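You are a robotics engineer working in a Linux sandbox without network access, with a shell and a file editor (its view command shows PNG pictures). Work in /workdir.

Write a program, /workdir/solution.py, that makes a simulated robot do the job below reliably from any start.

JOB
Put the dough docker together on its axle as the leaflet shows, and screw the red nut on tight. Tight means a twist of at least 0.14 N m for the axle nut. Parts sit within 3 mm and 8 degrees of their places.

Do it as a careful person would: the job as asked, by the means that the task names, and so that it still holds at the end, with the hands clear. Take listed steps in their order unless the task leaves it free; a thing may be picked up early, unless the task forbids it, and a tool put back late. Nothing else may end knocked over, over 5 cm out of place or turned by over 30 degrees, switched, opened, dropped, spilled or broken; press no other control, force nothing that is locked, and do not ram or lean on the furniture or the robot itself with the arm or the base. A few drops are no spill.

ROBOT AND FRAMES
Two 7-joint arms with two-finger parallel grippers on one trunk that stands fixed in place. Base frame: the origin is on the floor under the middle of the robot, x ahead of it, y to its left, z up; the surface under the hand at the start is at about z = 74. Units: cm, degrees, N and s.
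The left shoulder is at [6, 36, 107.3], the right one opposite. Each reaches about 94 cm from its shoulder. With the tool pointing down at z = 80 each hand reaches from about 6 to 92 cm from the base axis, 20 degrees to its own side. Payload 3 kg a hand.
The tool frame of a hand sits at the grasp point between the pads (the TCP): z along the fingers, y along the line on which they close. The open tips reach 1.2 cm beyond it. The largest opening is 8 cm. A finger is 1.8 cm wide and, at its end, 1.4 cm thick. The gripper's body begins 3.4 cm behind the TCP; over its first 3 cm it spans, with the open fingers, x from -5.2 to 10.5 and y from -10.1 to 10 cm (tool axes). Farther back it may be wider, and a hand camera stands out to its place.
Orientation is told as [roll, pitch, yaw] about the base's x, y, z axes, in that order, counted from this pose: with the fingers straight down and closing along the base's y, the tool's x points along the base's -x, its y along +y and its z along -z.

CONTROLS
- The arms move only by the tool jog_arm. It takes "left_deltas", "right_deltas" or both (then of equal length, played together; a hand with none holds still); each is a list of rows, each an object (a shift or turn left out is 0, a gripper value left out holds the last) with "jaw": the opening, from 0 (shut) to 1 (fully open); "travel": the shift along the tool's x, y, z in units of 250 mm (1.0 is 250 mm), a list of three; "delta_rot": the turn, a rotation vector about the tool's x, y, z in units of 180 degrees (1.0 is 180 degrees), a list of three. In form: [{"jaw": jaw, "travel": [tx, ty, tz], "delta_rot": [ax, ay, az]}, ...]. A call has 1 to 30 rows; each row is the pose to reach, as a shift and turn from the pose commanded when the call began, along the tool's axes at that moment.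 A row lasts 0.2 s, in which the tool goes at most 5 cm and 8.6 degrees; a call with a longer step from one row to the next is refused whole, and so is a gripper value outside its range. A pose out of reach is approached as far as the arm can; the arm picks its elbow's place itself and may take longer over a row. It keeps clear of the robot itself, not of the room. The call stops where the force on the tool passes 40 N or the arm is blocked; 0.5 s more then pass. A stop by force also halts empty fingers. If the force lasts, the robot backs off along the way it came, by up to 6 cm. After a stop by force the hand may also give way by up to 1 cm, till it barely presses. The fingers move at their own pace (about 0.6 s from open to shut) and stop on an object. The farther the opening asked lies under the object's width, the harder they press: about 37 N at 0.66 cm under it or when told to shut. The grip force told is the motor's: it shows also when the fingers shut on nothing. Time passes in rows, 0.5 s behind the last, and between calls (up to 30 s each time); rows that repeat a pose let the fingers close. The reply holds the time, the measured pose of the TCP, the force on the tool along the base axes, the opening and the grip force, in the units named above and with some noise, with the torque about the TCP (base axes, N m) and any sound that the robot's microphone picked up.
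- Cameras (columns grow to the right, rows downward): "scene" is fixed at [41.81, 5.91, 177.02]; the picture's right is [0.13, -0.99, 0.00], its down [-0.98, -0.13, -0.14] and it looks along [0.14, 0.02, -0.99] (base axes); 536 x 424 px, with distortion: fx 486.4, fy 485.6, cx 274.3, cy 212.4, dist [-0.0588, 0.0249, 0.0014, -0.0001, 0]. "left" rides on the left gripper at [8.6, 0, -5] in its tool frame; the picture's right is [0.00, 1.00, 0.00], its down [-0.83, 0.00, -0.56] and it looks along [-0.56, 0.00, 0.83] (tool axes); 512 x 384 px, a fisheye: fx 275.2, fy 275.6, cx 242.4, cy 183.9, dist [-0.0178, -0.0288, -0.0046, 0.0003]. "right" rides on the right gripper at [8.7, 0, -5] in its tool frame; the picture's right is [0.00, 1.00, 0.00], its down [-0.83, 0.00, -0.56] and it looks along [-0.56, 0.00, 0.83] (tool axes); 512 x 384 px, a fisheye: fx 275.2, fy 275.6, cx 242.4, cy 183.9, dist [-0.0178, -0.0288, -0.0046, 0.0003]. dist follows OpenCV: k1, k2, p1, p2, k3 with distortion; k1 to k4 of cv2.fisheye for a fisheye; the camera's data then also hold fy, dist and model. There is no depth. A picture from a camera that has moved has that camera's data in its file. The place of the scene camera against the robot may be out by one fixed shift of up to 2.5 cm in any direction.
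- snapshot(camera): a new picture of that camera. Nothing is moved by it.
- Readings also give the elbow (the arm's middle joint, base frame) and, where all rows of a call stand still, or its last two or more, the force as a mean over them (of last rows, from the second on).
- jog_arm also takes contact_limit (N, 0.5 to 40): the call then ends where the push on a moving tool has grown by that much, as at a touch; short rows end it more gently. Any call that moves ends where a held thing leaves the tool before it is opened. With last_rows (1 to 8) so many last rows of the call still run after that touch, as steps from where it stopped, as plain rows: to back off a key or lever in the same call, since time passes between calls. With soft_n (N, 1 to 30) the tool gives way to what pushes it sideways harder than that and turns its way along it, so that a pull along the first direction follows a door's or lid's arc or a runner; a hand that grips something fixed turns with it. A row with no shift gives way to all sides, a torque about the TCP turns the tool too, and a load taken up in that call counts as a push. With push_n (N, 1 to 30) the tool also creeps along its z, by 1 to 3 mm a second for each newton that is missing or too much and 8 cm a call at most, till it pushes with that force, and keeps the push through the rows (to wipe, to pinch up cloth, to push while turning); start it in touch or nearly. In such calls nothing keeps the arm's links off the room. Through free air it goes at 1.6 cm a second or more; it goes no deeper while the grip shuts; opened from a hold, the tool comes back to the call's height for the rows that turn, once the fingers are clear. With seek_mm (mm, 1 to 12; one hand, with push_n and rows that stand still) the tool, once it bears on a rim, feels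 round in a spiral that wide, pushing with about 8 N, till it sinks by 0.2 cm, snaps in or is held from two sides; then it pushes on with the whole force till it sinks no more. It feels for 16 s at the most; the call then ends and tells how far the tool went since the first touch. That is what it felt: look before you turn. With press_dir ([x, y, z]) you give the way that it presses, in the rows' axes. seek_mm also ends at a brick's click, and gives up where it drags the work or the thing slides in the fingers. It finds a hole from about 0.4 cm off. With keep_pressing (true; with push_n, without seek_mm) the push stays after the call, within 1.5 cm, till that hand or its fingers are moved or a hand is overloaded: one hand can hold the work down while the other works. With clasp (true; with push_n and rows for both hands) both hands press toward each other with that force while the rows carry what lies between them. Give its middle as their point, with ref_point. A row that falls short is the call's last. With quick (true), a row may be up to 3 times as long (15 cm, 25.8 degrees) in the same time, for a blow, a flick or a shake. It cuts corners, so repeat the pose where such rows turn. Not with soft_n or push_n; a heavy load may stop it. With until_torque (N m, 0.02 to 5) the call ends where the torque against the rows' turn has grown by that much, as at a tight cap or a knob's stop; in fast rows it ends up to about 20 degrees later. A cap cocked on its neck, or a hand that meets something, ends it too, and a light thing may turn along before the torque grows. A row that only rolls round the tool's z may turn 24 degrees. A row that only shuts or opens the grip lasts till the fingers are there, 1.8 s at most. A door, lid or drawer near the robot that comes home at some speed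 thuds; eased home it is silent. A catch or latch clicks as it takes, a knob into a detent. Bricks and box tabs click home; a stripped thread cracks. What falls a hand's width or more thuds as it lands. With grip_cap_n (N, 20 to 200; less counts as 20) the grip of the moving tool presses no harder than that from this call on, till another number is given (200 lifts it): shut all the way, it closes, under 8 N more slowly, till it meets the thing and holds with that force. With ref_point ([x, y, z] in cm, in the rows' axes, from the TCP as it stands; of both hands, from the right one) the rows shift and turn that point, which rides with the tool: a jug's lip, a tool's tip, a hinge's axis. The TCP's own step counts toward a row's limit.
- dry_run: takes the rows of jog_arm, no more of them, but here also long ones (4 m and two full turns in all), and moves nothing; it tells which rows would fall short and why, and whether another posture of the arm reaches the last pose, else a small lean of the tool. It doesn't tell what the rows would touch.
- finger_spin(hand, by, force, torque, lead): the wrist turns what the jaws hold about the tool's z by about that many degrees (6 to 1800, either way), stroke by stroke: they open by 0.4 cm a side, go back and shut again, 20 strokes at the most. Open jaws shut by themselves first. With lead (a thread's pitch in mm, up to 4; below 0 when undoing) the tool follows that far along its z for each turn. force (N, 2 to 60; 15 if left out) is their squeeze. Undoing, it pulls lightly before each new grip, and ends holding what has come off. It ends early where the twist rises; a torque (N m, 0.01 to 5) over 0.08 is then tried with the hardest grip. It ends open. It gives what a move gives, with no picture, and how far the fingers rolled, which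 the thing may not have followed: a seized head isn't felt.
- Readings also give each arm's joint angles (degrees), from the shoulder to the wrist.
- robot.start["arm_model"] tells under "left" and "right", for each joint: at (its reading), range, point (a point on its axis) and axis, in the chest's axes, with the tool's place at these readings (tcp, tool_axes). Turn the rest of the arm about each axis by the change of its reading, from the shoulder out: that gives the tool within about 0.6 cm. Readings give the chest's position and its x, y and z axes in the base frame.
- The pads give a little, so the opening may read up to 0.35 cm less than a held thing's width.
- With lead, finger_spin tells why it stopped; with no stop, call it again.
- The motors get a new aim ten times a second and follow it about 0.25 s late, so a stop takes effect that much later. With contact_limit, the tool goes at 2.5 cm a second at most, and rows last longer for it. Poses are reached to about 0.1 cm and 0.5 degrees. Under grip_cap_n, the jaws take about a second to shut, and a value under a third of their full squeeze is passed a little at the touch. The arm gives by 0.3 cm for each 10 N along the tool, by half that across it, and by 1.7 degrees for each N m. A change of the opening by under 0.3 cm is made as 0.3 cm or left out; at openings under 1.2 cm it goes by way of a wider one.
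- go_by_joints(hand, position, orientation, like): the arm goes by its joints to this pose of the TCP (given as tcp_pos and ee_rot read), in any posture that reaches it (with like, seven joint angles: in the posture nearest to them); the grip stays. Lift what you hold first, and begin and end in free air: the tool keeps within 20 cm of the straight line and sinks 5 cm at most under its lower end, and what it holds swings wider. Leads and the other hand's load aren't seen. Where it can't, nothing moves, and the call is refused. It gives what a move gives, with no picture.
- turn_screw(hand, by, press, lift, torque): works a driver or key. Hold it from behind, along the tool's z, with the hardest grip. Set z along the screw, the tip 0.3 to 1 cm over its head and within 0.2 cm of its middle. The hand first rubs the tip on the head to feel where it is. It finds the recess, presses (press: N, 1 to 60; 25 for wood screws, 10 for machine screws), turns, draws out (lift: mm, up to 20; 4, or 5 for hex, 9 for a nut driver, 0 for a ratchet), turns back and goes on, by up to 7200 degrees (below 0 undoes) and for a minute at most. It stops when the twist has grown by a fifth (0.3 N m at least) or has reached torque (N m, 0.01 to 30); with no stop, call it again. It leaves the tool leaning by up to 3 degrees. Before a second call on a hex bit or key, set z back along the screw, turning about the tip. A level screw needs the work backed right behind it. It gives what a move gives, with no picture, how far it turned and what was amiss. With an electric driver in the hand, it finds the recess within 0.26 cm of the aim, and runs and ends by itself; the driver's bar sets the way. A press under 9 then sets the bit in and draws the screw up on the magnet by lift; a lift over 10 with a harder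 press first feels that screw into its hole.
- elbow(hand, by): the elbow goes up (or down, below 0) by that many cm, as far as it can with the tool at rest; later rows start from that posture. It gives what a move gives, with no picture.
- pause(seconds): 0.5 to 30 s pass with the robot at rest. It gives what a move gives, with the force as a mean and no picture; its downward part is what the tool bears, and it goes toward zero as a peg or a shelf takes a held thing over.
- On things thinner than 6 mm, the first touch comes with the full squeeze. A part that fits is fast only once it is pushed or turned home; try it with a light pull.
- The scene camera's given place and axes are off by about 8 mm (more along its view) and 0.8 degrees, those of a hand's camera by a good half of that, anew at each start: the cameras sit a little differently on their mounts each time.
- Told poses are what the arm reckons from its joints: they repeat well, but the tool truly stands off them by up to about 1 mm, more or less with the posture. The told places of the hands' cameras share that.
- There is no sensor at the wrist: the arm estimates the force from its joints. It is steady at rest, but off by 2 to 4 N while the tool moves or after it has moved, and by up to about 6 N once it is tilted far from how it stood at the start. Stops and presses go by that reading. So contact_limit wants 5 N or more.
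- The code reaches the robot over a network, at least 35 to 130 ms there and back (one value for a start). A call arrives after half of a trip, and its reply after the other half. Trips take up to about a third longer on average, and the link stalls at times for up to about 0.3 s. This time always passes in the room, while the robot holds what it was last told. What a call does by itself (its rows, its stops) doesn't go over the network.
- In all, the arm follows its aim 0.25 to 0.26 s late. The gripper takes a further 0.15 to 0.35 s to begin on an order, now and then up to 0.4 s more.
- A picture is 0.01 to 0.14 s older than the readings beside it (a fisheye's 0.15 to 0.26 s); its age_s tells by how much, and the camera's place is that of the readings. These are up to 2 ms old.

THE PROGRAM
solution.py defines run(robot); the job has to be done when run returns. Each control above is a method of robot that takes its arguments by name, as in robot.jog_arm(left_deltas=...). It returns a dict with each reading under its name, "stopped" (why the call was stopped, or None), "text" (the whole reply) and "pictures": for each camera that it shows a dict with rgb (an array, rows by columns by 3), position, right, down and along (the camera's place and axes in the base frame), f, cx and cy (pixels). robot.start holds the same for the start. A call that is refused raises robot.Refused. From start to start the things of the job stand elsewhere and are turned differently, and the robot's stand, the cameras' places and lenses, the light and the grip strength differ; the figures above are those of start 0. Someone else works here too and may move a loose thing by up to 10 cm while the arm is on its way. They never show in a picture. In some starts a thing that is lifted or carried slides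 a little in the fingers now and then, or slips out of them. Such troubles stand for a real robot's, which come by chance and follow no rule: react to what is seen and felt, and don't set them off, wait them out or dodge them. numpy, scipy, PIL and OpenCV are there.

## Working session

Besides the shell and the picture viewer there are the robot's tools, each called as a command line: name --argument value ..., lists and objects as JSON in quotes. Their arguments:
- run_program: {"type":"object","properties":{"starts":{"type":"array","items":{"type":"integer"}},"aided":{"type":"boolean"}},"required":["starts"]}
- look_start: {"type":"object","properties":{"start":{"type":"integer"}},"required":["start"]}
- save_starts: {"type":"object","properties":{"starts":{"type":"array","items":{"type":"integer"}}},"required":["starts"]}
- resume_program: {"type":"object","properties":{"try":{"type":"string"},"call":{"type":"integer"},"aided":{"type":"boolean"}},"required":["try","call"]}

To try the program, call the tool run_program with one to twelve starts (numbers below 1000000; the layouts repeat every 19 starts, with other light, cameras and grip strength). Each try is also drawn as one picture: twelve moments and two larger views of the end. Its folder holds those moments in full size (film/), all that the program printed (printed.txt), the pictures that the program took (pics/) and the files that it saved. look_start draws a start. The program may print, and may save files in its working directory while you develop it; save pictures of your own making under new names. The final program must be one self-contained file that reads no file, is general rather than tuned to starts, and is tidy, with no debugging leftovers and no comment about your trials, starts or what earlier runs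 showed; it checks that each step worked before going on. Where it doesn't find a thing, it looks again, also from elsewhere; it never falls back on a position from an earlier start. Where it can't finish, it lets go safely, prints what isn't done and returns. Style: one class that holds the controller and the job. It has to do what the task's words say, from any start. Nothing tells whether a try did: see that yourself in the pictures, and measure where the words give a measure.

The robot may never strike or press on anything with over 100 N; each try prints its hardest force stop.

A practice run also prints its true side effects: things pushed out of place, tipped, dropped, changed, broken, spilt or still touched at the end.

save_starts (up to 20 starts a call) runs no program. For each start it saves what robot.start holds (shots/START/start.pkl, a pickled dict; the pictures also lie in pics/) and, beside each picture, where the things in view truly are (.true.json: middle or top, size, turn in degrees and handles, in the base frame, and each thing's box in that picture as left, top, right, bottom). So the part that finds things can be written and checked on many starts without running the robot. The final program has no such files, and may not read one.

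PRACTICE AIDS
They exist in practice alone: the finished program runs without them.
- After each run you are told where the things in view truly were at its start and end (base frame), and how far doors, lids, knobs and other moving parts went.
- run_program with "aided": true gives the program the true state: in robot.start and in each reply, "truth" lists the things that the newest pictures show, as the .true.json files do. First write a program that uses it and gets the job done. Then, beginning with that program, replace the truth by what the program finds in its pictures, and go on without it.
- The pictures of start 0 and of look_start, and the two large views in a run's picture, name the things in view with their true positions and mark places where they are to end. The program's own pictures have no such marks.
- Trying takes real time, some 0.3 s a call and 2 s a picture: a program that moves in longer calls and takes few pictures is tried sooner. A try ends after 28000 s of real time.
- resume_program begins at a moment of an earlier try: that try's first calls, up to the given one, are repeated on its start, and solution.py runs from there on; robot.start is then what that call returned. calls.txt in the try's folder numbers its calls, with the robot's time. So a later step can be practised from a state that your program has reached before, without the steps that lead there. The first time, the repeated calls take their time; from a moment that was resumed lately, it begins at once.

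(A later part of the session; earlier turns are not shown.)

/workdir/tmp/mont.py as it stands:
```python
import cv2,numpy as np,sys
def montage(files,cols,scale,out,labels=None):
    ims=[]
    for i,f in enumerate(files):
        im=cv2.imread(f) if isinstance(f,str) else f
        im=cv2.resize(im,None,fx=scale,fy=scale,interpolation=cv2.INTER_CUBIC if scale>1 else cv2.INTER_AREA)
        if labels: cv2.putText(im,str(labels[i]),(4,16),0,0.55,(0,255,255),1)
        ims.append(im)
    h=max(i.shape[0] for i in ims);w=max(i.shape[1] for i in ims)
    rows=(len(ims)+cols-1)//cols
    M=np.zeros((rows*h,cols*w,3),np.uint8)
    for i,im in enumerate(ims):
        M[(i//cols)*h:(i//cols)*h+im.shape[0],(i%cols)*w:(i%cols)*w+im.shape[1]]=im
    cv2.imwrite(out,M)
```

```bash
cd /workdir; head -19 runs/004_start0/printed.txt; python3 -c "
import sys,pickle,cv2; sys.path.insert(0,'tmp')
from mont import *
L=pickle.load(open('runs/004_start0/log.pkl','rb'))
ims=[p['rgb'][...,::-1].copy() for t,c,p,r in L]
print(len(ims))
idx=[0,1,2,3,5,6,9,10,12,13,16,17,18,20,26,27]
montage([ims[i] for i in idx],4,0.9,'tmp/a.png',idx)
"
```

```text
survey [58, 18, 104] 0 20 [58.01, 17.98, 104.03] [0.0, 20.0, 0.0] [7.8, 13.7, 10.1, 103.0, 3.8, 82.6, 17.0] None
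survey [78, 18, 104] 0 5 [78.01, 18.05, 104.0] [0.0, 5.1, 0.1] [9.7, 44.4, 7.0, 56.2, -3.5, 84.6, 15.5] None
cal [56, 16, 95] 0 10 [55.94, 16.02, 94.93] [-0.2, 9.7, -0.2] [10.5, 11.9, 10.7, 120.8, 1.7, 56.6, 19.8] None
cal [56, 16, 95] 80 10 [56.05, 15.99, 95.04] [0.4, 9.9, 80.2] [14.2, 7.5, 5.6, 128.9, 13.3, 43.2, 90.2] None
cal [56, 16, 95] 0 10 [56.03, 16.01, 95.03] [-0.1, 10.0, 0.0] [10.6, 12.0, 10.5, 120.4, 1.8, 57.0, 20.0] None
cal [56, 16, 95] -90 10 [56.04, 15.99, 94.97] [0.2, 10.1, -90.1] [7.7, 9.9, 16.7, 124.8, -15.7, 50.8, -55.4] None
cal [56, 16, 95] -170 10 [55.91, 15.96, 94.95] [0.0, 10.1, -170.1] [0.6, 5.4, 21.8, 134.6, -13.7, 32.6, -136.8] None
cal [56, 16, 95] -90 10 [56.02, 16.06, 95.07] [0.0, 10.2, -89.7] [7.8, 9.9, 16.5, 124.6, -15.5, 51.2, -55.2] None
cal [56, 16, 95] 0 25 [56.04, 15.99, 94.97] [-0.1, 25.3, -0.1] [10.9, 20.4, 8.9, 107.3, 5.4, 76.5, 17.4] None
axle [63.3, 1.2, 92] 0 0 [63.25, 1.15, 91.98] [0.0, -0.2, 0.0] [23.7, 30.7, 8.7, 98.5, -5.8, 51.0, 34.9] None
axle [63.3, 1.2, 92] 60 0 [63.28, 1.24, 92.08] [-0.1, -0.1, 59.9] [32.6, 30.3, -1.5, 98.5, 0.9, 51.0, 90.7] None
axle [63.3, 1.2, 92] 0 0 [63.35, 1.21, 91.99] [-0.2, 0.2, 0.1] [23.7, 30.9, 8.6, 98.1, -5.3, 51.5, 34.5] None
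axle [63.3, 1.2, 92] -60 0 [63.3, 1.21, 91.99] [0.0, 0.1, -60.1] [15.2, 32.0, 18.6, 98.0, -12.4, 52.1, -21.3] None
axle [63.3, 1.2, 92] -120 0 [63.29, 1.18, 92.01] [0.2, 0.3, -120.1] [6.8, 33.9, 28.6, 97.9, -19.9, 53.0, -76.8] None
axle [63.3, 1.2, 92] -60 0 [63.33, 1.2, 92.0] [-0.4, -0.2, -59.8] [15.2, 31.9, 18.4, 98.1, -11.6, 51.9, -21.7] None
axle [63.3, 1.2, 92] 0 0 [63.3, 1.2, 91.99] [0.0, 0.0, -0.1] [24.4, 30.8, 7.9, 98.3, -5.2, 51.4, 34.3] None
axle [63.3, 1.2, 98] 0 20 [63.3, 1.18, 98.05] [0.0, 19.8, -0.1] [20.9, 38.7, 10.9, 73.9, 3.1, 85.1, 29.7] None
[84, 36, 75.4] 0 0 {'stopped': None, 'text': 'every row is in reach', 'every row is in reach': ''}
[86, 36, 75.4] 0 0 {'stopped': None, 'text': 'every row is in reach', 'every row is in reach': ''}
31
```

View /workdir/tmp/a.png

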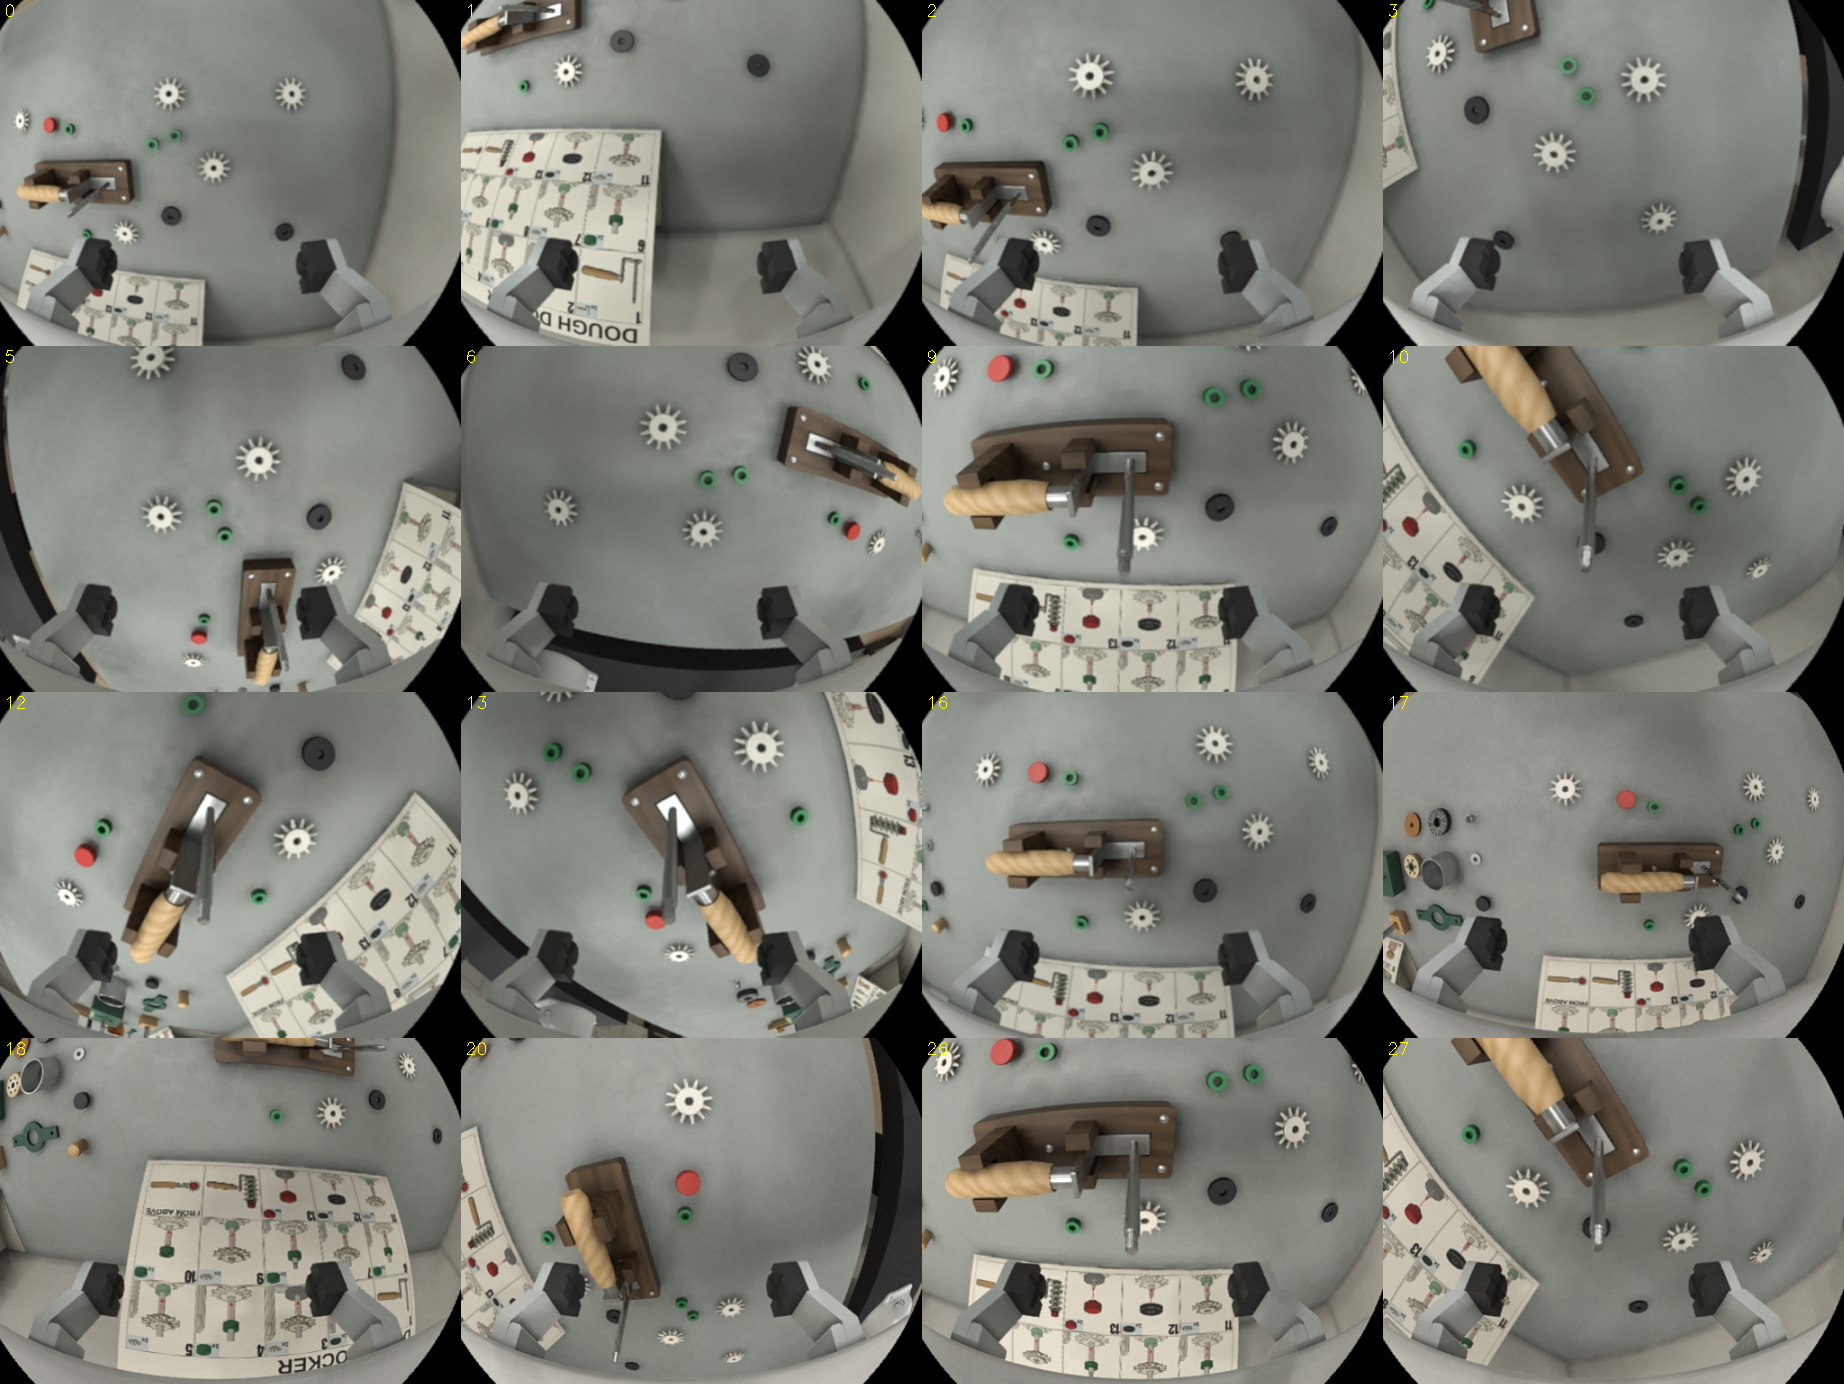

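```bash
cd /workdir; cat > dev/vis0.py <<'E'
import numpy as np, cv2, pickle, json
from types import SimpleNamespace as NS
from scipy.spatial.transform import Rotation as Rot
from scipy.optimize import least_squares
from scipy import ndimage
UP=np.array([0,0,1.])
def make_view(pic,mount=np.zeros(6)):
    v=NS(pic=pic,rgb=cv2.GaussianBlur(pic['rgb'].astype(np.float32),(0,0),0.6))
    return remount(v,mount)
def remount(v,mount):
    pic=v.pic
    A=np.column_stack([pic['right'],pic['down'],pic['along']])
    return NS(pic=pic,rgb=v.rgb,eye=pic['position']+A@mount[:3],axes=A@Rot.from_rotvec(mount[3:]).as_matrix())
def project(v,pts):
    pic=v.pic
    q=(np.asarray(pts,float)-v.eye)@v.axes
    r=np.hypot(q[...,0],q[...,1])+1e-9
    th=np.arctan2(r,q[...,2]); k=pic['dist']; t2=np.minimum(th,1.3)**2
    s=th*(1+t2*(k[0]+t2*(k[1]+t2*(k[2]+t2*k[3]))))/r
    return np.stack([pic['cx']+pic['f']*s*q[...,0],pic['cy']+pic['fy']*s*q[...,1]],-1)
def rays(v,px):
    pic=v.pic; px=np.asarray(px,float)
    x=(px[...,0]-pic['cx'])/pic['f']; y=(px[...,1]-pic['cy'])/pic['fy']; d=np.hypot(x,y)+1e-9; th=d.copy(); k=pic['dist']
    for _ in range(8):
        t2=th**2; th=d/(1+t2*(k[0]+t2*(k[1]+t2*(k[2]+t2*k[3]))))
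    return np.stack([x/d*np.sin(th),y/d*np.sin(th),np.cos(th)],-1)@v.axes.T
def onplane(v,px,z):
    r=rays(v,px); return v.eye+r*((z-v.eye[2])/r[...,2])[...,None]
def sample(img,px):
    return ndimage.map_coordinates(img,[px[...,1],px[...,0]],order=1,mode='nearest')
CH={'wheel':[.33,.33,.33],'disc':[-.33,-.33,-.33],'spacer':[-1,1,0],'nut':[1,-1,0]}
# radius, height, arc, polarity
RIMS={'wheel':[(1.47,1.18,'all',1),(0.46,1.17,'all',-1)],
 'disc':[(1.63,0.78,'far',1),(1.63,0.02,'near',1),(1.62,.78,'near',-1),(0.46,0.77,'all',1)],
 'spacer':[(0.88,0.98,'all',1),(0.88,0.02,'near',1),(0.46,0.97,'all',-1)],
 'nut':[(1.31,1.68,'all',1),(1.32,0.6,'near',1)]}
HEIGHT={'wheel':1.2,'disc':.8,'spacer':1.,'nut':1.7}
def outline(kind,foot,eye,rims=None):
    to=np.arctan2(*(eye-foot)[1::-1]); P=[];N=[];S=[];I=[]
    for i,(r,h,arc,pol) in enumerate(rims or RIMS[kind]):
        n=int(16+r*22); a=(np.arange(n)+.5)*2*np.pi/n
        a=a[{'all':a>-1,'near':np.cos(a)>0.25,'far':np.cos(a)<0}[arc]]+to
        d=np.stack([np.cos(a),np.sin(a),0*a],-1)
        P.append(r*d+h*UP);N.append(d);S.append(np.full(len(a),pol));I.append(np.full(len(a),i))
    return np.concatenate(P),np.concatenate(N),np.concatenate(S),np.concatenate(I)
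def normals(v,P,N):
    px=project(v,P); t=project(v,P+0.01*np.cross(UP,N))-px; o=project(v,P+0.01*N)-px
    n=np.stack([t[:,1],-t[:,0]],-1); n/=np.linalg.norm(n,axis=1,keepdims=True)
    return px,n*np.sign((n*o).sum(1))[:,None]
def edges(img,px,n,reach):
    s=np.arange(-reach,reach+.01,.25)
    g=sample(img,px[:,None]+(s[:,None]-.7)*n[:,None])-sample(img,px[:,None]+(s[:,None]+.7)*n[:,None])
    g=ndimage.gaussian_filter1d(g,1.5,axis=1,mode='nearest')
    i=g.argmax(1); ok=(i>0)&(i<len(s)-1); i=np.clip(i,1,len(s)-2); k=np.arange(len(i))
    a,b,c=g[k,i-1],g[k,i],g[k,i+1]
    off=s[i]+.125*(a-c)/np.minimum(a-2*b+c,-1e-6)
    return px+np.clip(off,-reach,reach)[:,None]*n,np.where(ok,np.maximum(b,0),0)
def fit(v,kind,foot,search=1.0,rims=None):
    img=v.rgb@np.float32(CH[kind]); foot=np.array(foot,float)
    P,N,S,I=outline(kind,foot,v.eye,rims)
    px,n=normals(v,P+foot,N); n=n*S[:,None]
    if search:
        step=np.linalg.norm(v.eye-foot)/v.pic['f']*0.8
        g=np.arange(-search,search+1e-6,step); D=np.stack(np.meshgrid(g,g,[0.]),-1).reshape(-1,3)
        q=project(v,P+foot+D[:,None]); e=sample(img,q-n)-sample(img,q+n)
        sc=(np.sign(e)*np.sqrt(np.abs(e))).mean(1); foot=foot+D[sc.argmax()]
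    for reach in (2,1.5):
        px,n=normals(v,P+foot,N); n=n*S[:,None]
        hit,w=edges(img,px,n,reach); w=np.clip(w/8,0,1)
        res=lambda x:w*((project(v,P+foot+[x[0],x[1],0])-hit)*n).sum(1)
        r=least_squares(res,[0,0],loss='soft_l1',f_scale=.3); foot=foot+[*r.x,0]
    q=np.mean((w>.5)&(np.abs(r.fun)<.7))
    return foot,q,(hit,w,n,P,N,S,I)
KIND={'pin wheel':'wheel','end disc':'disc','wheel spacer':'spacer','axle nut':'nut'}
def truth(s):
    T={}
    for c in ['scene','left','right']:
        for t in json.load(open(f'/workdir/shots/{s%19}/pics/000_{c}.true.json'))['things']:
            if t['name'] in KIND: T[tuple(t['centre'])]=(KIND[t['name']],np.array([*t['centre'][:2],74.]),t['yaw'])
    return list(T.values())
def clear(px):
    return (px[...,0]>25)&(px[...,0]<480)&(px[...,1]>20)&(px[...,1]<235)&(np.hypot(px[...,0]-242,px[...,1]-184)<240)
E
cat > dev/t1.py <<'E'
from vis0 import *
import time
L=pickle.load(open('../runs/004_start0/log.pkl','rb')); T=truth(0)
M={}
for h in ('left','right'):
    V=[make_view(p) for t,c,p,r in L if c==h]
    mount=np.zeros(6); pos=np.array([t[1] for t in T])
    for it in range(3):
        obs=[]; t0=time.time()
        for i,v0 in enumerate(V):
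            v=remount(v0,mount)
            for j,(k,_,_) in enumerate(T):
                if not clear(project(v,pos[j])) or np.linalg.norm(pos[j]-v.eye)>40: continue
                f,q,_=fit(v,k,pos[j],1.0 if it==0 else .3)
                if q>.6: obs.append((i,j,project(v,f+UP*HEIGHT[k]*.8),q))
        def res(x):
            vs=[remount(v,x[:6]) for v in V]; P=x[6:].reshape(-1,2)
            return np.concatenate([project(vs[i],[*P[j],74+HEIGHT[T[j][0]]*.8])-px for i,j,px,q in obs]+[x[:3]/.5*.3,x[3:6]/.01*.3,(P-pos[:,:2]).ravel()*.01])
        r=least_squares(res,np.r_[mount,pos[:,:2].ravel()],loss='soft_l1',f_scale=.4)
        mount=r.x[:6]; pos[:,:2]=r.x[6:].reshape(-1,2); e=r.fun[:2*len(obs)].reshape(-1,2)
        print(h,len(obs),'mount',mount[:3].round(3),np.degrees(mount[3:]).round(2),'med px',np.median(np.linalg.norm(e,axis=1)).round(2),round(time.time()-t0,1))
    print((pos-[t[1] for t in T])[:,:2].round(2).T)
    for i in range(len(V)):
        m=np.array([o[0]==i for o in obs]); print(i,m.sum(),e[m].mean(0).round(2),e[m].std(0).round(2),end=' | ')
    print()
    M[h]=(mount,pos)
pickle.dump(M,open('../tmp/M0.pkl','wb'))
E
cd dev; python3 t1.py
```

```text
left 65 mount [0.604 0.054 0.341] [0.32 0.04 0.29] med px 0.23 1.7
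left 68 mount [0.625 0.049 0.353] [0.31 0.   0.27] med px 0.24 0.6
left 68 mount [0.625 0.049 0.354] [0.31 0.   0.27] med px 0.24 0.6
[[-0.06 -0.11 -0.11 -0.07 -0.11 -0.04 -0.13 -0.05  0.   -0.1  -0.09 -0.01]
 [-0.04 -0.13 -0.01 -0.1  -0.05 -0.03 -0.15 -0.05  0.   -0.03 -0.02  0.05]]
0 4 [ 0.29 -0.08] [0.33 0.07] | 1 2 [-0.02 -0.37] [0.04 0.04] | 2 4 [-0.25  0.15] [0.09 0.2 ] | 3 6 [0.13 0.3 ] [0.24 0.17] | 4 4 [ 0.04 -0.04] [0.16 0.13] | 5 4 [0.16 0.01] [0.13 0.09] | 6 4 [0.04 0.04] [0.08 0.14] | 7 4 [-0.02  0.11] [0.1  0.13] | 8 2 [-0.01 -0.15] [0.09 0.03] | 9 4 [0.41 0.14] [0.16 0.21] | 10 4 [-0.24 -0.33] [0.06 0.07] | 11 5 [-0.2  -0.14] [0.16 0.14] | 12 4 [ 0.   -0.25] [0.1  0.07] | 13 2 [ 0.12 -0.13] [0.27 0.06] | 14 4 [-0.05 -0.01] [0.13 0.09] | 15 4 [-0.28 -0.03] [0.17 0.11] | 16 7 [0.03 0.25] [0.14 0.16] | 
right 45 mount [0.326 0.701 0.343] [-0.69 -0.24  0.26] med px 0.23 0.9
right 51 mount [0.302 0.671 0.38 ] [-0.74 -0.21  0.28] med px 0.23 0.4
right 48 mount [0.304 0.676 0.383] [-0.74 -0.21  0.28] med px 0.23 0.4
[[-0.05 -0.04 -0.06  0.   -0.08 -0.02  0.02 -0.04  0.   -0.06  0.    0.02]
 [ 0.06 -0.01  0.02  0.    0.04  0.05  0.06  0.03  0.04  0.06  0.    0.1 ]]
0 2 [ 0.17 -0.  ] [0.21 0.1 ] | 1 2 [ 0.19 -0.05] [0.03 0.11] | 2 6 [-0.19 -0.13] [0.22 0.15] | 3 2 [-0.18 -0.18] [0.03 0.2 ] | 4 3 [-0.13 -0.23] [0.07 0.08] | 5 3 [ 0.05 -0.17] [0.15 0.18] | 6 3 [ 0.09 -0.11] [0.07 0.21] | 7 2 [-0.19  0.08] [0.01 0.11] | 8 3 [0.17 0.17] [0.11 0.04] | 9 4 [0.05 0.06] [0.16 0.08] | 10 6 [0.08 0.26] [0.12 0.19] | 11 3 [-0.16 -0.05] [0.08 0.08] | 12 5 [0.05 0.33] [0.04 0.18] | 13 4 [-0.02 -0.21] [0.1  0.06] | 
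```

```bash
cd /workdir/dev; cat > t2.py <<'E'
from vis0 import *
import sys; sys.path.insert(0,'../tmp')
from mont import montage
L=pickle.load(open('../runs/004_start0/log.pkl','rb'))+pickle.load(open('../runs/003_start0/log.pkl','rb')); T=truth(0); M=pickle.load(open('../tmp/M0.pkl','rb'))
V=[make_view(p,M[c][0]) for t,c,p,r in L]
def axle_pts(v,xy,r,zs):
    d=v.eye[:2]-xy; D=np.linalg.norm(d); d/=D; s=np.array([-d[1],d[0]])
    out=[];N=[]
    for sg in (1,-1):
        n=d*r/D+sg*s*np.sqrt(1-(r/D)**2)
        out+= [[*(xy+r*n),z] for z in zs]; N+=[[*n,0]]*len(zs)
    return np.array(out),np.array(N)
for name,idx in (('left',[9,10,11,12,13,14,15]),('right',[26,27,28,29,30])):
  for zs in (np.arange(82,87.6,.2),np.arange(82,85,.2),np.arange(85,87.6,.2),np.arange(88.3,89.1,.1)):
    x=np.array([63.3,1.2,.4 if zs[0]<88 else .3])
    for reach in (4,2,1.5):
        H=[]
        for i in idx:
            v=V[i]; P,N=axle_pts(v,x[:2],x[2],zs); px=project(v,P); t=project(v,P+.01*UP)-px; o=project(v,P+.01*N)-px
            n=np.stack([t[:,1],-t[:,0]],-1); n/=np.linalg.norm(n,axis=1,keepdims=True); n*=np.sign((n*o).sum(1))[:,None]
            hit,w=edges(-v.rgb.mean(2),px,n,reach); H.append((v,hit,np.clip(w/8,0,1),n))
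        f=lambda x:np.concatenate([w*((project(v,axle_pts(v,x[:2],x[2],zs)[0])-hit)*n).sum(1) for v,hit,w,n in H])
        r=least_squares(f,x,loss='soft_l1',f_scale=.3); x=r.x
    print(name,zs[0],x.round(3),np.median(abs(r.fun)).round(2),np.median(r.fun.reshape(len(idx),2,-1),axis=2).round(1).tolist())
def rect(v,o,ex,ey,w,h,res,grid=1):
    u,t=np.meshgrid(np.arange(w*res)/res,np.arange(h*res)/res); P=np.array(o)+u[...,None]*ex+t[...,None]*ey
    px=project(v,P).astype('float32'); im=cv2.remap(v.pic['rgb'][...,::-1].copy(),px[...,0],px[...,1],cv2.INTER_CUBIC)
    im=(255*(im/255.)**.7).astype('uint8')
    for a in range(0,w*res,res*grid):
        for b in range(0,h*res,res*grid): cv2.circle(im,(a,b),1,(0,255,255),-1)
    return im
X,Y,Z=np.eye(3)
ims=[rect(V[31+9],[63.3,5,91],-Y,-Z,23,17,40),rect(V[9],[63.3,5,91],-Y,-Z,23,17,40),rect(V[16],[69,5,76.2],-Y,-X,23,12,40),rect(V[16],[69,5,82.5],-Y,-X,23,12,40)]
montage(ims,2,1,'../tmp/a.png')
E
python3 t2.py
```

```text
left 82.0 [63.349  1.221  0.337] 0.0 [[0.0, 0.0], [0.0, 0.0], [0.0, 0.0], [0.0, 0.0], [0.0, 0.0], [0.0, 0.0], [0.0, 0.0]]
left 82.0 [63.435  0.988  0.387] 0.04 [[0.0, 0.0], [0.0, 0.0], [-0.2, 0.1], [0.5, 0.0], [-0.9, 0.0], [0.4, -0.1], [0.0, -0.1]]
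left 85.0 [63.331  1.205  0.33 ] 0.0 [[0.0, 0.0], [0.0, 0.0], [0.0, 0.0], [0.0, 0.0], [-0.0, 0.0], [0.0, 0.0], [0.0, 0.0]]
left 88.3 [63.375  1.255  0.328] 0.02 [[0.0, 0.0], [0.0, 0.3], [0.1, 0.0], [-0.2, 0.0], [-0.5, 0.0], [0.2, 0.0], [-0.1, 0.0]]
right 82.0 [63.199  1.11   0.374] 0.2 [[-0.4, 0.0], [0.0, 0.3], [0.1, -0.2], [0.0, 0.5], [0.0, -0.2]]
right 82.0 [63.172  1.109  0.376] 0.14 [[-0.2, 0.0], [0.0, 0.7], [0.1, -0.2], [0.0, 0.3], [0.0, -0.2]]
right 85.0 [63.214  1.114  0.374] 0.25 [[-0.5, 0.1], [0.2, 0.0], [0.0, -0.0], [0.0, -0.9], [0.2, -0.1]]
right 88.3 [63.279  1.107  0.302] 0.16 [[-0.5, 0.5], [0.0, -0.3], [0.1, 0.0], [0.6, 0.1], [0.1, -0.2]]
```

View /workdir/tmp/a.png

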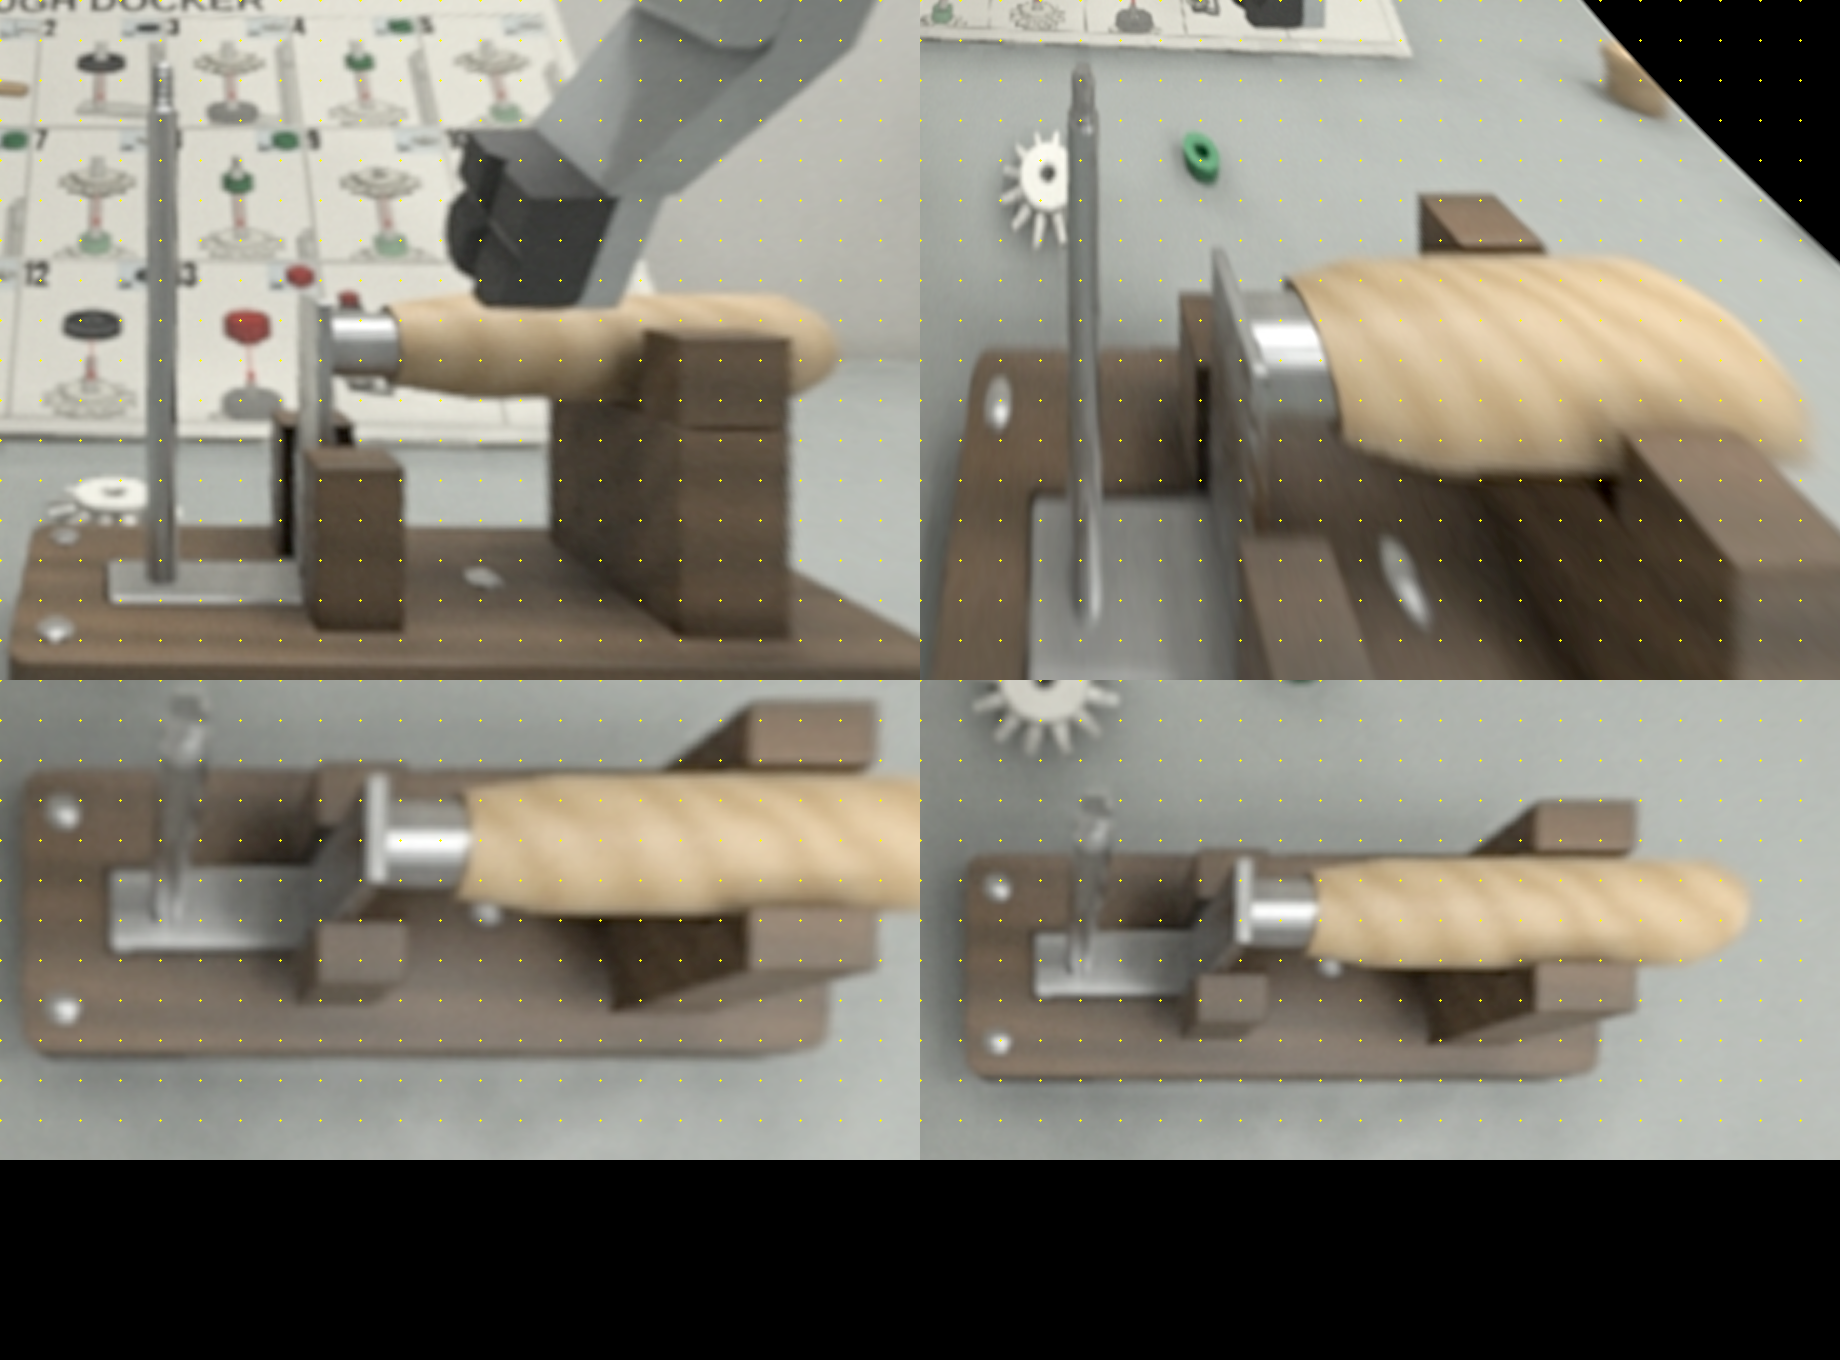

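```bash
cd /workdir/dev; cat > t3.py <<'E'
from vis0 import *
L=pickle.load(open('../runs/004_start0/log.pkl','rb')); M=pickle.load(open('../tmp/M0.pkl','rb'))
V=[make_view(p,M[c][0]) for t,c,p,r in L]
import sys; sys.path.insert(0,'../tmp')
from mont import montage
ims=[]
for i in [9,10,11,12,13,26,27,29]:
    v=V[i]; xy=np.array([63.3,1.05]); d=v.eye[:2]-xy; d/=np.linalg.norm(d); s=np.array([-d[1],d[0],0])
    u,z=np.meshgrid(np.arange(-1.2,1.2,.0125),np.arange(90.5,78,-.0125)); P=np.array([*xy,0])+u[...,None]*s+z[...,None]*UP
    px=project(v,P).astype('float32'); im=cv2.remap(v.pic['rgb'][...,::-1].copy(),px[...,0],px[...,1],cv2.INTER_CUBIC)
    im[::8,96-32]=(0,0,255); im[::8,96+32]=(0,0,255); im[40::80,:10]=(0,255,255)
    ims.append(im)
    prof=im[int((90.5-87.6)/.0125):int((90.5-85.5)/.0125)].astype(float).mean((0,2)); g=np.diff(ndimage.gaussian_filter1d(prof,1))
    a,b=g[40:90].argmin()+40.5,g[100:150].argmax()+100.5
    print(i,'mid',((a+b)/2-96)*.0125,'r',(b-a)/2*.0125,s[:2].round(2))
montage(ims,8,1,'../tmp/a.png')
E
python3 t3.py
```

```text
9 mid 0.1125 r 0.38125000000000003 [-0.08 -1.  ]
10 mid 0.08750000000000001 r 0.16875 [ 0.81 -0.58]
11 mid 0.05625 r 0.3875 [-0.09 -1.  ]
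12 mid -0.05625 r 0.23750000000000002 [-0.9  -0.44]
13 mid 0.0 r 0.40625 [-0.84  0.55]
26 mid -0.043750000000000004 r 0.3875 [-0.05 -1.  ]
27 mid -0.225 r 0.43125 [ 0.84 -0.54]
29 mid -0.1625 r 0.25625000000000003 [-0.89 -0.46]
```

View /workdir/tmp/a.png

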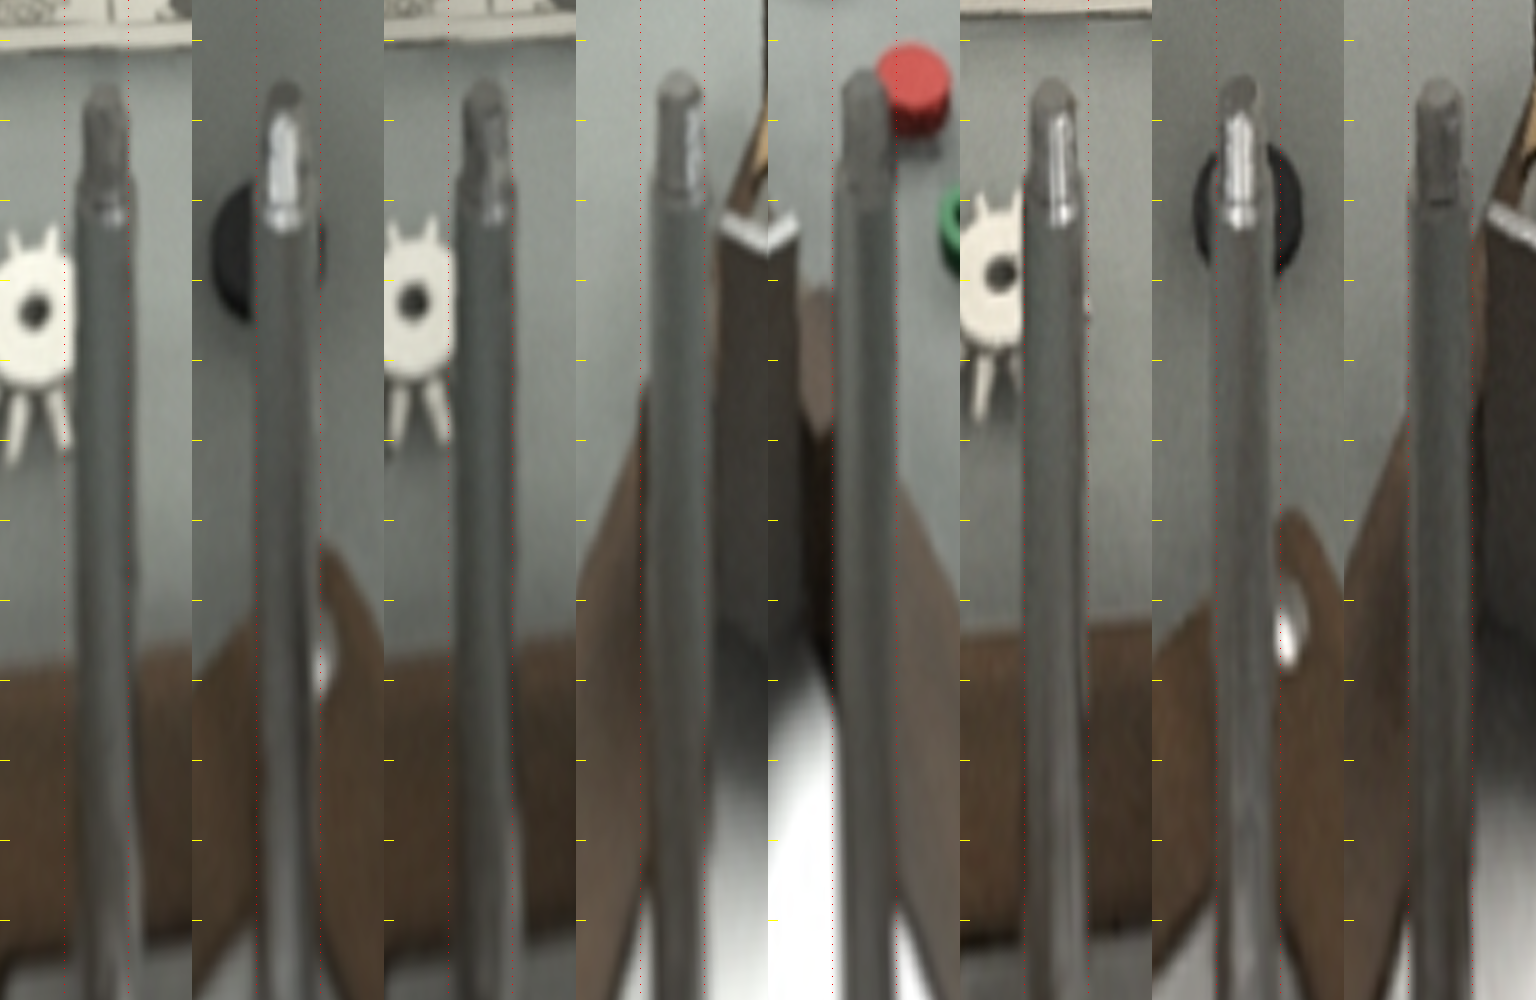

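```bash
cd /workdir; cat > dev/base2.py <<'E'
import numpy as np, cv2, pickle
from scipy.spatial.transform import Rotation as Rot
R0=np.diag([-1.,1,-1])
def ori(roll=0,pitch=0,yaw=0):
    return Rot.from_euler('xyz',[roll,pitch,yaw],degrees=True).as_matrix()@R0
class Base:
    def __init__(s,robot):
        s.robot=robot; s.last=robot.start; s.log=[]; s.aim={}; s.ang={}
        for h in ('left','right'): s.sync(h); s.ang[h]=np.array([s.last[h+'_ee_rot'][2],s.last[h+'_ee_rot'][1]])
    def pose(s,h):
        return np.array(s.last[h+'_tcp_pos'],float),ori(*s.last[h+'_ee_rot'])
    def sync(s,h): s.aim[h]=s.pose(h)
    def call(s,name,**k):
        r=getattr(s.robot,name)(**k)
        if 'left_tcp_pos' in r: s.last=r
        return r
    def move(s,h,p=None,yaw=None,tilt=None,jaw=None,step=4.5,hold=0,**k):
        p0,Ra=s.aim[h]; p=p0 if p is None else np.array(p,float); a0=s.ang[h]; a=np.array([a0[0] if yaw is None else yaw,a0[1] if tilt is None else tilt],float)
        n=int(max(1,np.ceil(np.linalg.norm(p-p0)/step),np.ceil(np.linalg.norm(a-a0)/8)))
        rows=[]
        for i in list(range(1,n+1))+[n]*hold:
            q=p0+(p-p0)*i/n; b=a0+(a-a0)*i/n; Q=ori(0,b[1],b[0])
            rows.append({'travel':list(map(float,Ra.T@(q-p0)/25)),'delta_rot':list(map(float,Rot.from_matrix(Ra.T@Q).as_rotvec()/np.pi))})
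            if jaw is not None: rows[-1]['jaw']=jaw
        r=s.call('jog_arm',**{h+'_deltas':rows[:30]},**k); s.ang[h]=a
        if r['stopped'] or 'push_n' in k: s.sync(h)
        else: s.aim[h]=(p,Q)
        return r
    def show(s,h,tag):
        r=s.last; print(tag,r['time'],'err',(s.pose(h)[0]-s.aim[h][0]).round(2),r[h+'_tcp_pos'],r[h+'_ee_rot'],'F',r[h+'_force'],r[h+'_wrist_torque'],'w',r[h+'_grip_width'],r[h+'_grip_force'],r['stopped'] or '',[k+': '+str(v) for k,v in r.items() if not k.startswith(('left','right','chest','time','text','stopped','pictures','arm_model','truth'))] or '')
    def snap(s,cam,tag=''):
        r=s.robot.snapshot(camera=cam)
        pic=r['pictures'][cam]
        s.log.append((tag,cam,pic,{k:v for k,v in s.last.items() if k!='pictures'}))
        return pic
    def save(s):
        pickle.dump(s.log,open('log.pkl','wb'))
E
cat dev/base2.py > solution.py; cat >> solution.py <<'E'
def run(robot):
    b=Base(robot)
    AX={'left':(63.33,0.97),'right':(63.2,1.11)}
    PARK={'left':[45,42,105],'right':[45,-42,105]}
    b.move('right',PARK['right'])
    b.move('left',[63.3,1,95]); b.show('left','settle')
    for i in range(3):
        b.call('pause',seconds=.5); b.show('left','settle')
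    plan=[('disc','left',69.43,10.65,0,0),('wheel','left',49.7,29.63,4,0),('spacer','left',56.13,12.05,-30,0),('wheel','left',49.73,11.25,-8,0),
      ('spacer','left',57.43,8.45,-50,0),('wheel','left',61.03,17.85,10,0),('spacer','right',54.27,-6.96,10,0),('wheel','right',51.57,-20.05,15,0),('spacer','right',74.27,-6.66,180,12),
      ('wheel','left',73.03,1.95,-177,0),('disc','left',72.83,30.05,0,0)]
    H={'disc':.8,'wheel':1.2,'spacer':1.,'nut':1.7}; D={'disc':3.3,'wheel':5,'spacer':1.8,'nut':2.7}
    top=76.55; cur='left'
    for kind,h,x,y,yaw,tilt in plan:
        if h!=cur: b.move(cur,PARK[cur],0,0); cur=h
        zg=74.15+1.2*np.cos(np.radians(tilt))+.9*np.sin(np.radians(tilt)); o=(D[kind]+1.4)/8
        b.move(h,[x,y,94],yaw,tilt,jaw=o); b.snap(h,'hover '+kind)
        b.move(h,[x,y,zg+2.5],hold=1); b.snap(h,'pre '+kind)
        b.move(h,[x,y,zg],contact_limit=8); b.show(h,'down '+kind)
        b.move(h,jaw=0); b.show(h,'shut'); b.snap(h,'grip '+kind)
        b.move(h,[x,y,94]); 
        off=zg-74
        b.move(h,[*AX[h],94],0); b.move(h,[*AX[h],89.9+off],hold=1); b.show(h,'over'); b.snap(h,'over '+kind)
        b.move(h,[*AX[h],max(86.6,top+off+.1)],contact_limit=8); b.show(h,'on'); b.snap(h,'on '+kind)
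        b.move(h,jaw=o); b.show(h,'open')
        b.move(h,[*AX[h],94],tilt=0); b.show(h,'up'); b.snap(h,'after '+kind)
        top+=H[kind]
    b.move('left',PARK['left'],0,0); h='right'
    b.move(h,[53.17,-11.26,94],0,0,jaw=.5)
    b.move(h,[53.17,-11.26,78]); b.snap(h,'pre nut'); b.move(h,[53.17,-11.26,75.7],contact_limit=8); b.move(h,jaw=0); b.show(h,'shut'); b.snap(h,'grip nut')
    b.move(h,[53.17,-11.26,94]); b.move(h,[*AX[h],94]); b.move(h,[*AX[h],91.6],hold=1); b.snap(h,'over nut')
    b.save()
E
```

```text
(no output)
```

run_program --starts '[0]'

```text
start 0: the program ran to its end; ended at 227 s after 194 calls; force stops 0; side effects: dd nut is still touched; picture: runs/005_start0/film.png
truly, at the start (base frame, cm): end disc middle [69.5, 10.7, 74.4], turned -173.0 degrees; pin wheel middle [51.6, -20.1, 74.6], turned -120.0 degrees; wheel spacer middle [56.2, 12.1, 74.5], turned 8.0 degrees; pin wheel middle [49.7, 29.7, 74.6], turned -41.0 degrees; wheel spacer middle [57.5, 8.5, 74.5], turned 13.0 degrees; pin wheel middle [49.8, 11.3, 74.6], turned 67.0 degrees; wheel spacer middle [54.3, -7.0, 74.5], turned -157.0 degrees; pin wheel middle [61.1, 17.9, 74.6], turned 85.0 degrees; wheel spacer middle [74.3, -6.7, 74.5], turned -58.0 degrees; pin wheel middle [73.1, 2.0, 74.6], turned 48.0 degrees; end disc middle [72.9, 30.1, 74.4], turned -106.0 degrees; axle nut middle [53.2, -11.3, 74.9], turned -172.0 degrees; docker frame middle [63.3, -6.4, 82.8], turned -90.0 degrees; stone spring middle [55.3, -36.5, 74.8], turned -90.0 degrees; crank washer middle [62.3, -36.5, 74.2], turned -90.0 degrees; crank nut middle [70.3, -36.0, 74.9], turned -90.0 degrees
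truly, at the end (base frame, cm): end disc middle [63.3, 1.0, 77.0], turned -173.0 degrees; pin wheel middle [63.3, 1.0, 84.5], turned -136.0 degrees; pin wheel middle [63.3, 1.0, 78.0], turned -44.0 degrees; pin wheel middle [63.3, 1.0, 80.2], turned 78.0 degrees; pin wheel middle [63.3, 1.0, 82.3], turned 77.0 degrees; pin wheel middle [63.3, 1.0, 86.7], turned -136.0 degrees; end disc middle [63.3, 1.0, 87.7], turned -106.0 degrees; axle nut middle [63.1, 1.2, 90.7], turned -172.0 degrees; docker frame middle [63.3, -6.3, 82.8], turned -90.0 degrees; dough docker leaflet middle [91.7, -5.5, 87.3], turned -93.0 degrees; crank nut middle [70.3, -36.0, 74.9], turned -90.0 degrees; crank washer middle [62.3, -36.5, 74.2], turned -90.0 degrees; stone spring middle [55.3, -36.5, 74.8], turned -90.0 degrees; crank grip middle [77.8, -37.5, 75.9], turned -90.0 degrees
179.8] F [-0.5, 0.0, -0.5] [0.07, -0.09, 0.2] w 3.21 0.0  
shut 155.2 err [-0.11  0.03 -0.06] [74.16, -6.63, 75.45] [0.0, 12.1, 179.8] F [-0.4, 0.1, -0.7] [0.07, -0.08, 0.19] w 1.77 37.0  
over 163.3 err [-0.05  0.06 -0.04] [63.15, 1.17, 91.37] [-0.2, 12.2, -0.3] F [-0.3, -0.8, -1.0] [0.06, 0.12, -0.05] w 1.77 37.2  
on 164.7 err [0. 0. 0.] [63.14, 1.17, 90.82] [-0.2, 12.2, -0.3] F [1.8, 0.6, 0.5] [0.0, 0.15, 0.02] w 1.77 36.4 stopped in row 1 (right hand): the force on the tool changed by as much as was asked; the commanded pose now lies on the row's line, as far along as the tool got 
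open 166.2 err [ 0.   -0.01  0.  ] [63.14, 1.16, 90.82] [0.3, 11.8, 0.3] F [0.3, 1.2, -0.3] [-0.12, -0.12, 0.05] w 3.17 0.1  
up 167.3 err [-0.05  0.03  0.01] [63.15, 1.14, 94.01] [0.2, 0.0, 0.3] F [1.2, 1.9, 0.0] [-0.19, 0.04, 0.06] w 3.17 0.0  
down wheel 179.9 err [-0.06  0.07  0.04] [72.97, 2.02, 75.39] [-0.1, 0.0, -176.8] F [-1.2, 1.1, 2.9] [-0.18, -0.11, 0.14] w 6.4 0.0  
shut 181.7 err [-0.06  0.08  0.03] [72.97, 2.03, 75.38] [-0.1, -0.1, -176.8] F [-1.0, 1.1, 2.8] [-0.18, -0.09, 0.14] w 4.71 37.3  
over 189.6 err [-0.06  0.    0.02] [63.27, 0.97, 91.27] [0.2, 0.1, 0.0] F [-0.2, 0.1, 1.6] [0.03, 0.06, 0.11] w 4.71 37.1  
on 191.8 err [-0.03  0.05  0.03] [63.3, 1.02, 87.63] [0.2, 0.1, 0.1] F [-0.6, 0.4, 2.1] [0.02, -0.05, 0.19] w 4.71 37.1  
open 193.2 err [-0.03  0.05  0.04] [63.3, 1.02, 87.64] [0.2, 0.1, 0.1] F [-1.0, 0.3, 2.1] [0.04, -0.07, 0.19] w 6.4 0.0  
up 194.2 err [-0.03  0.06 -0.05] [63.3, 1.03, 93.95] [0.2, 0.1, 0.0] F [-0.2, 1.3, 0.0] [-0.27, 0.06, -0.05] w 6.4 0.0  
down disc 200.1 err [-0.11  0.11 -0.  ] [72.72, 30.16, 75.35] [0.1, 0.1, 0.1] F [-1.0, 1.2, 2.5] [-0.17, -0.11, 0.18] w 4.71 0.0  
shut 201.8 err [-0.12  0.11 -0.02] [72.71, 30.16, 75.33] [0.1, 0.1, 0.1] F [-1.3, 1.1, 2.4] [-0.18, -0.14, 0.17] w 3.29 36.9  
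over 206.6 err [-0.05  0.05  0.02] [63.28, 1.02, 91.27] [0.0, -0.1, 0.1] F [-2.2, 1.3, 0.8] [-0.08, -0.27, 0.07] w 3.29 36.7  
on 208.3 err [-0.04  0.07 -0.03] [63.29, 1.04, 88.77] [0.0, -0.1, 0.1] F [-2.1, 0.3, 1.4] [-0.04, -0.17, 0.16] w 3.29 36.8  
open 209.7 err [-0.03  0.07 -0.01] [63.3, 1.04, 88.79] [0.0, -0.1, 0.1] F [-1.8, 0.1, 1.5] [-0.04, -0.16, 0.15] w 4.67 0.1  
up 210.7 err [-0.02  0.   -0.02] [63.31, 0.97, 93.98] [0.1, -0.1, 0.1] F [-0.7, 1.3, -0.3] [-0.11, 0.01, -0.03] w 4.67 0.0  
shut 221.5 err [-0.15  0.05  0.08] [53.02, -11.21, 75.78] [0.2, 0.0, 0.3] F [0.6, -0.2, 1.1] [0.01, 0.03, 0.28] w 2.68 36.8  ['stops so far: 1']
```

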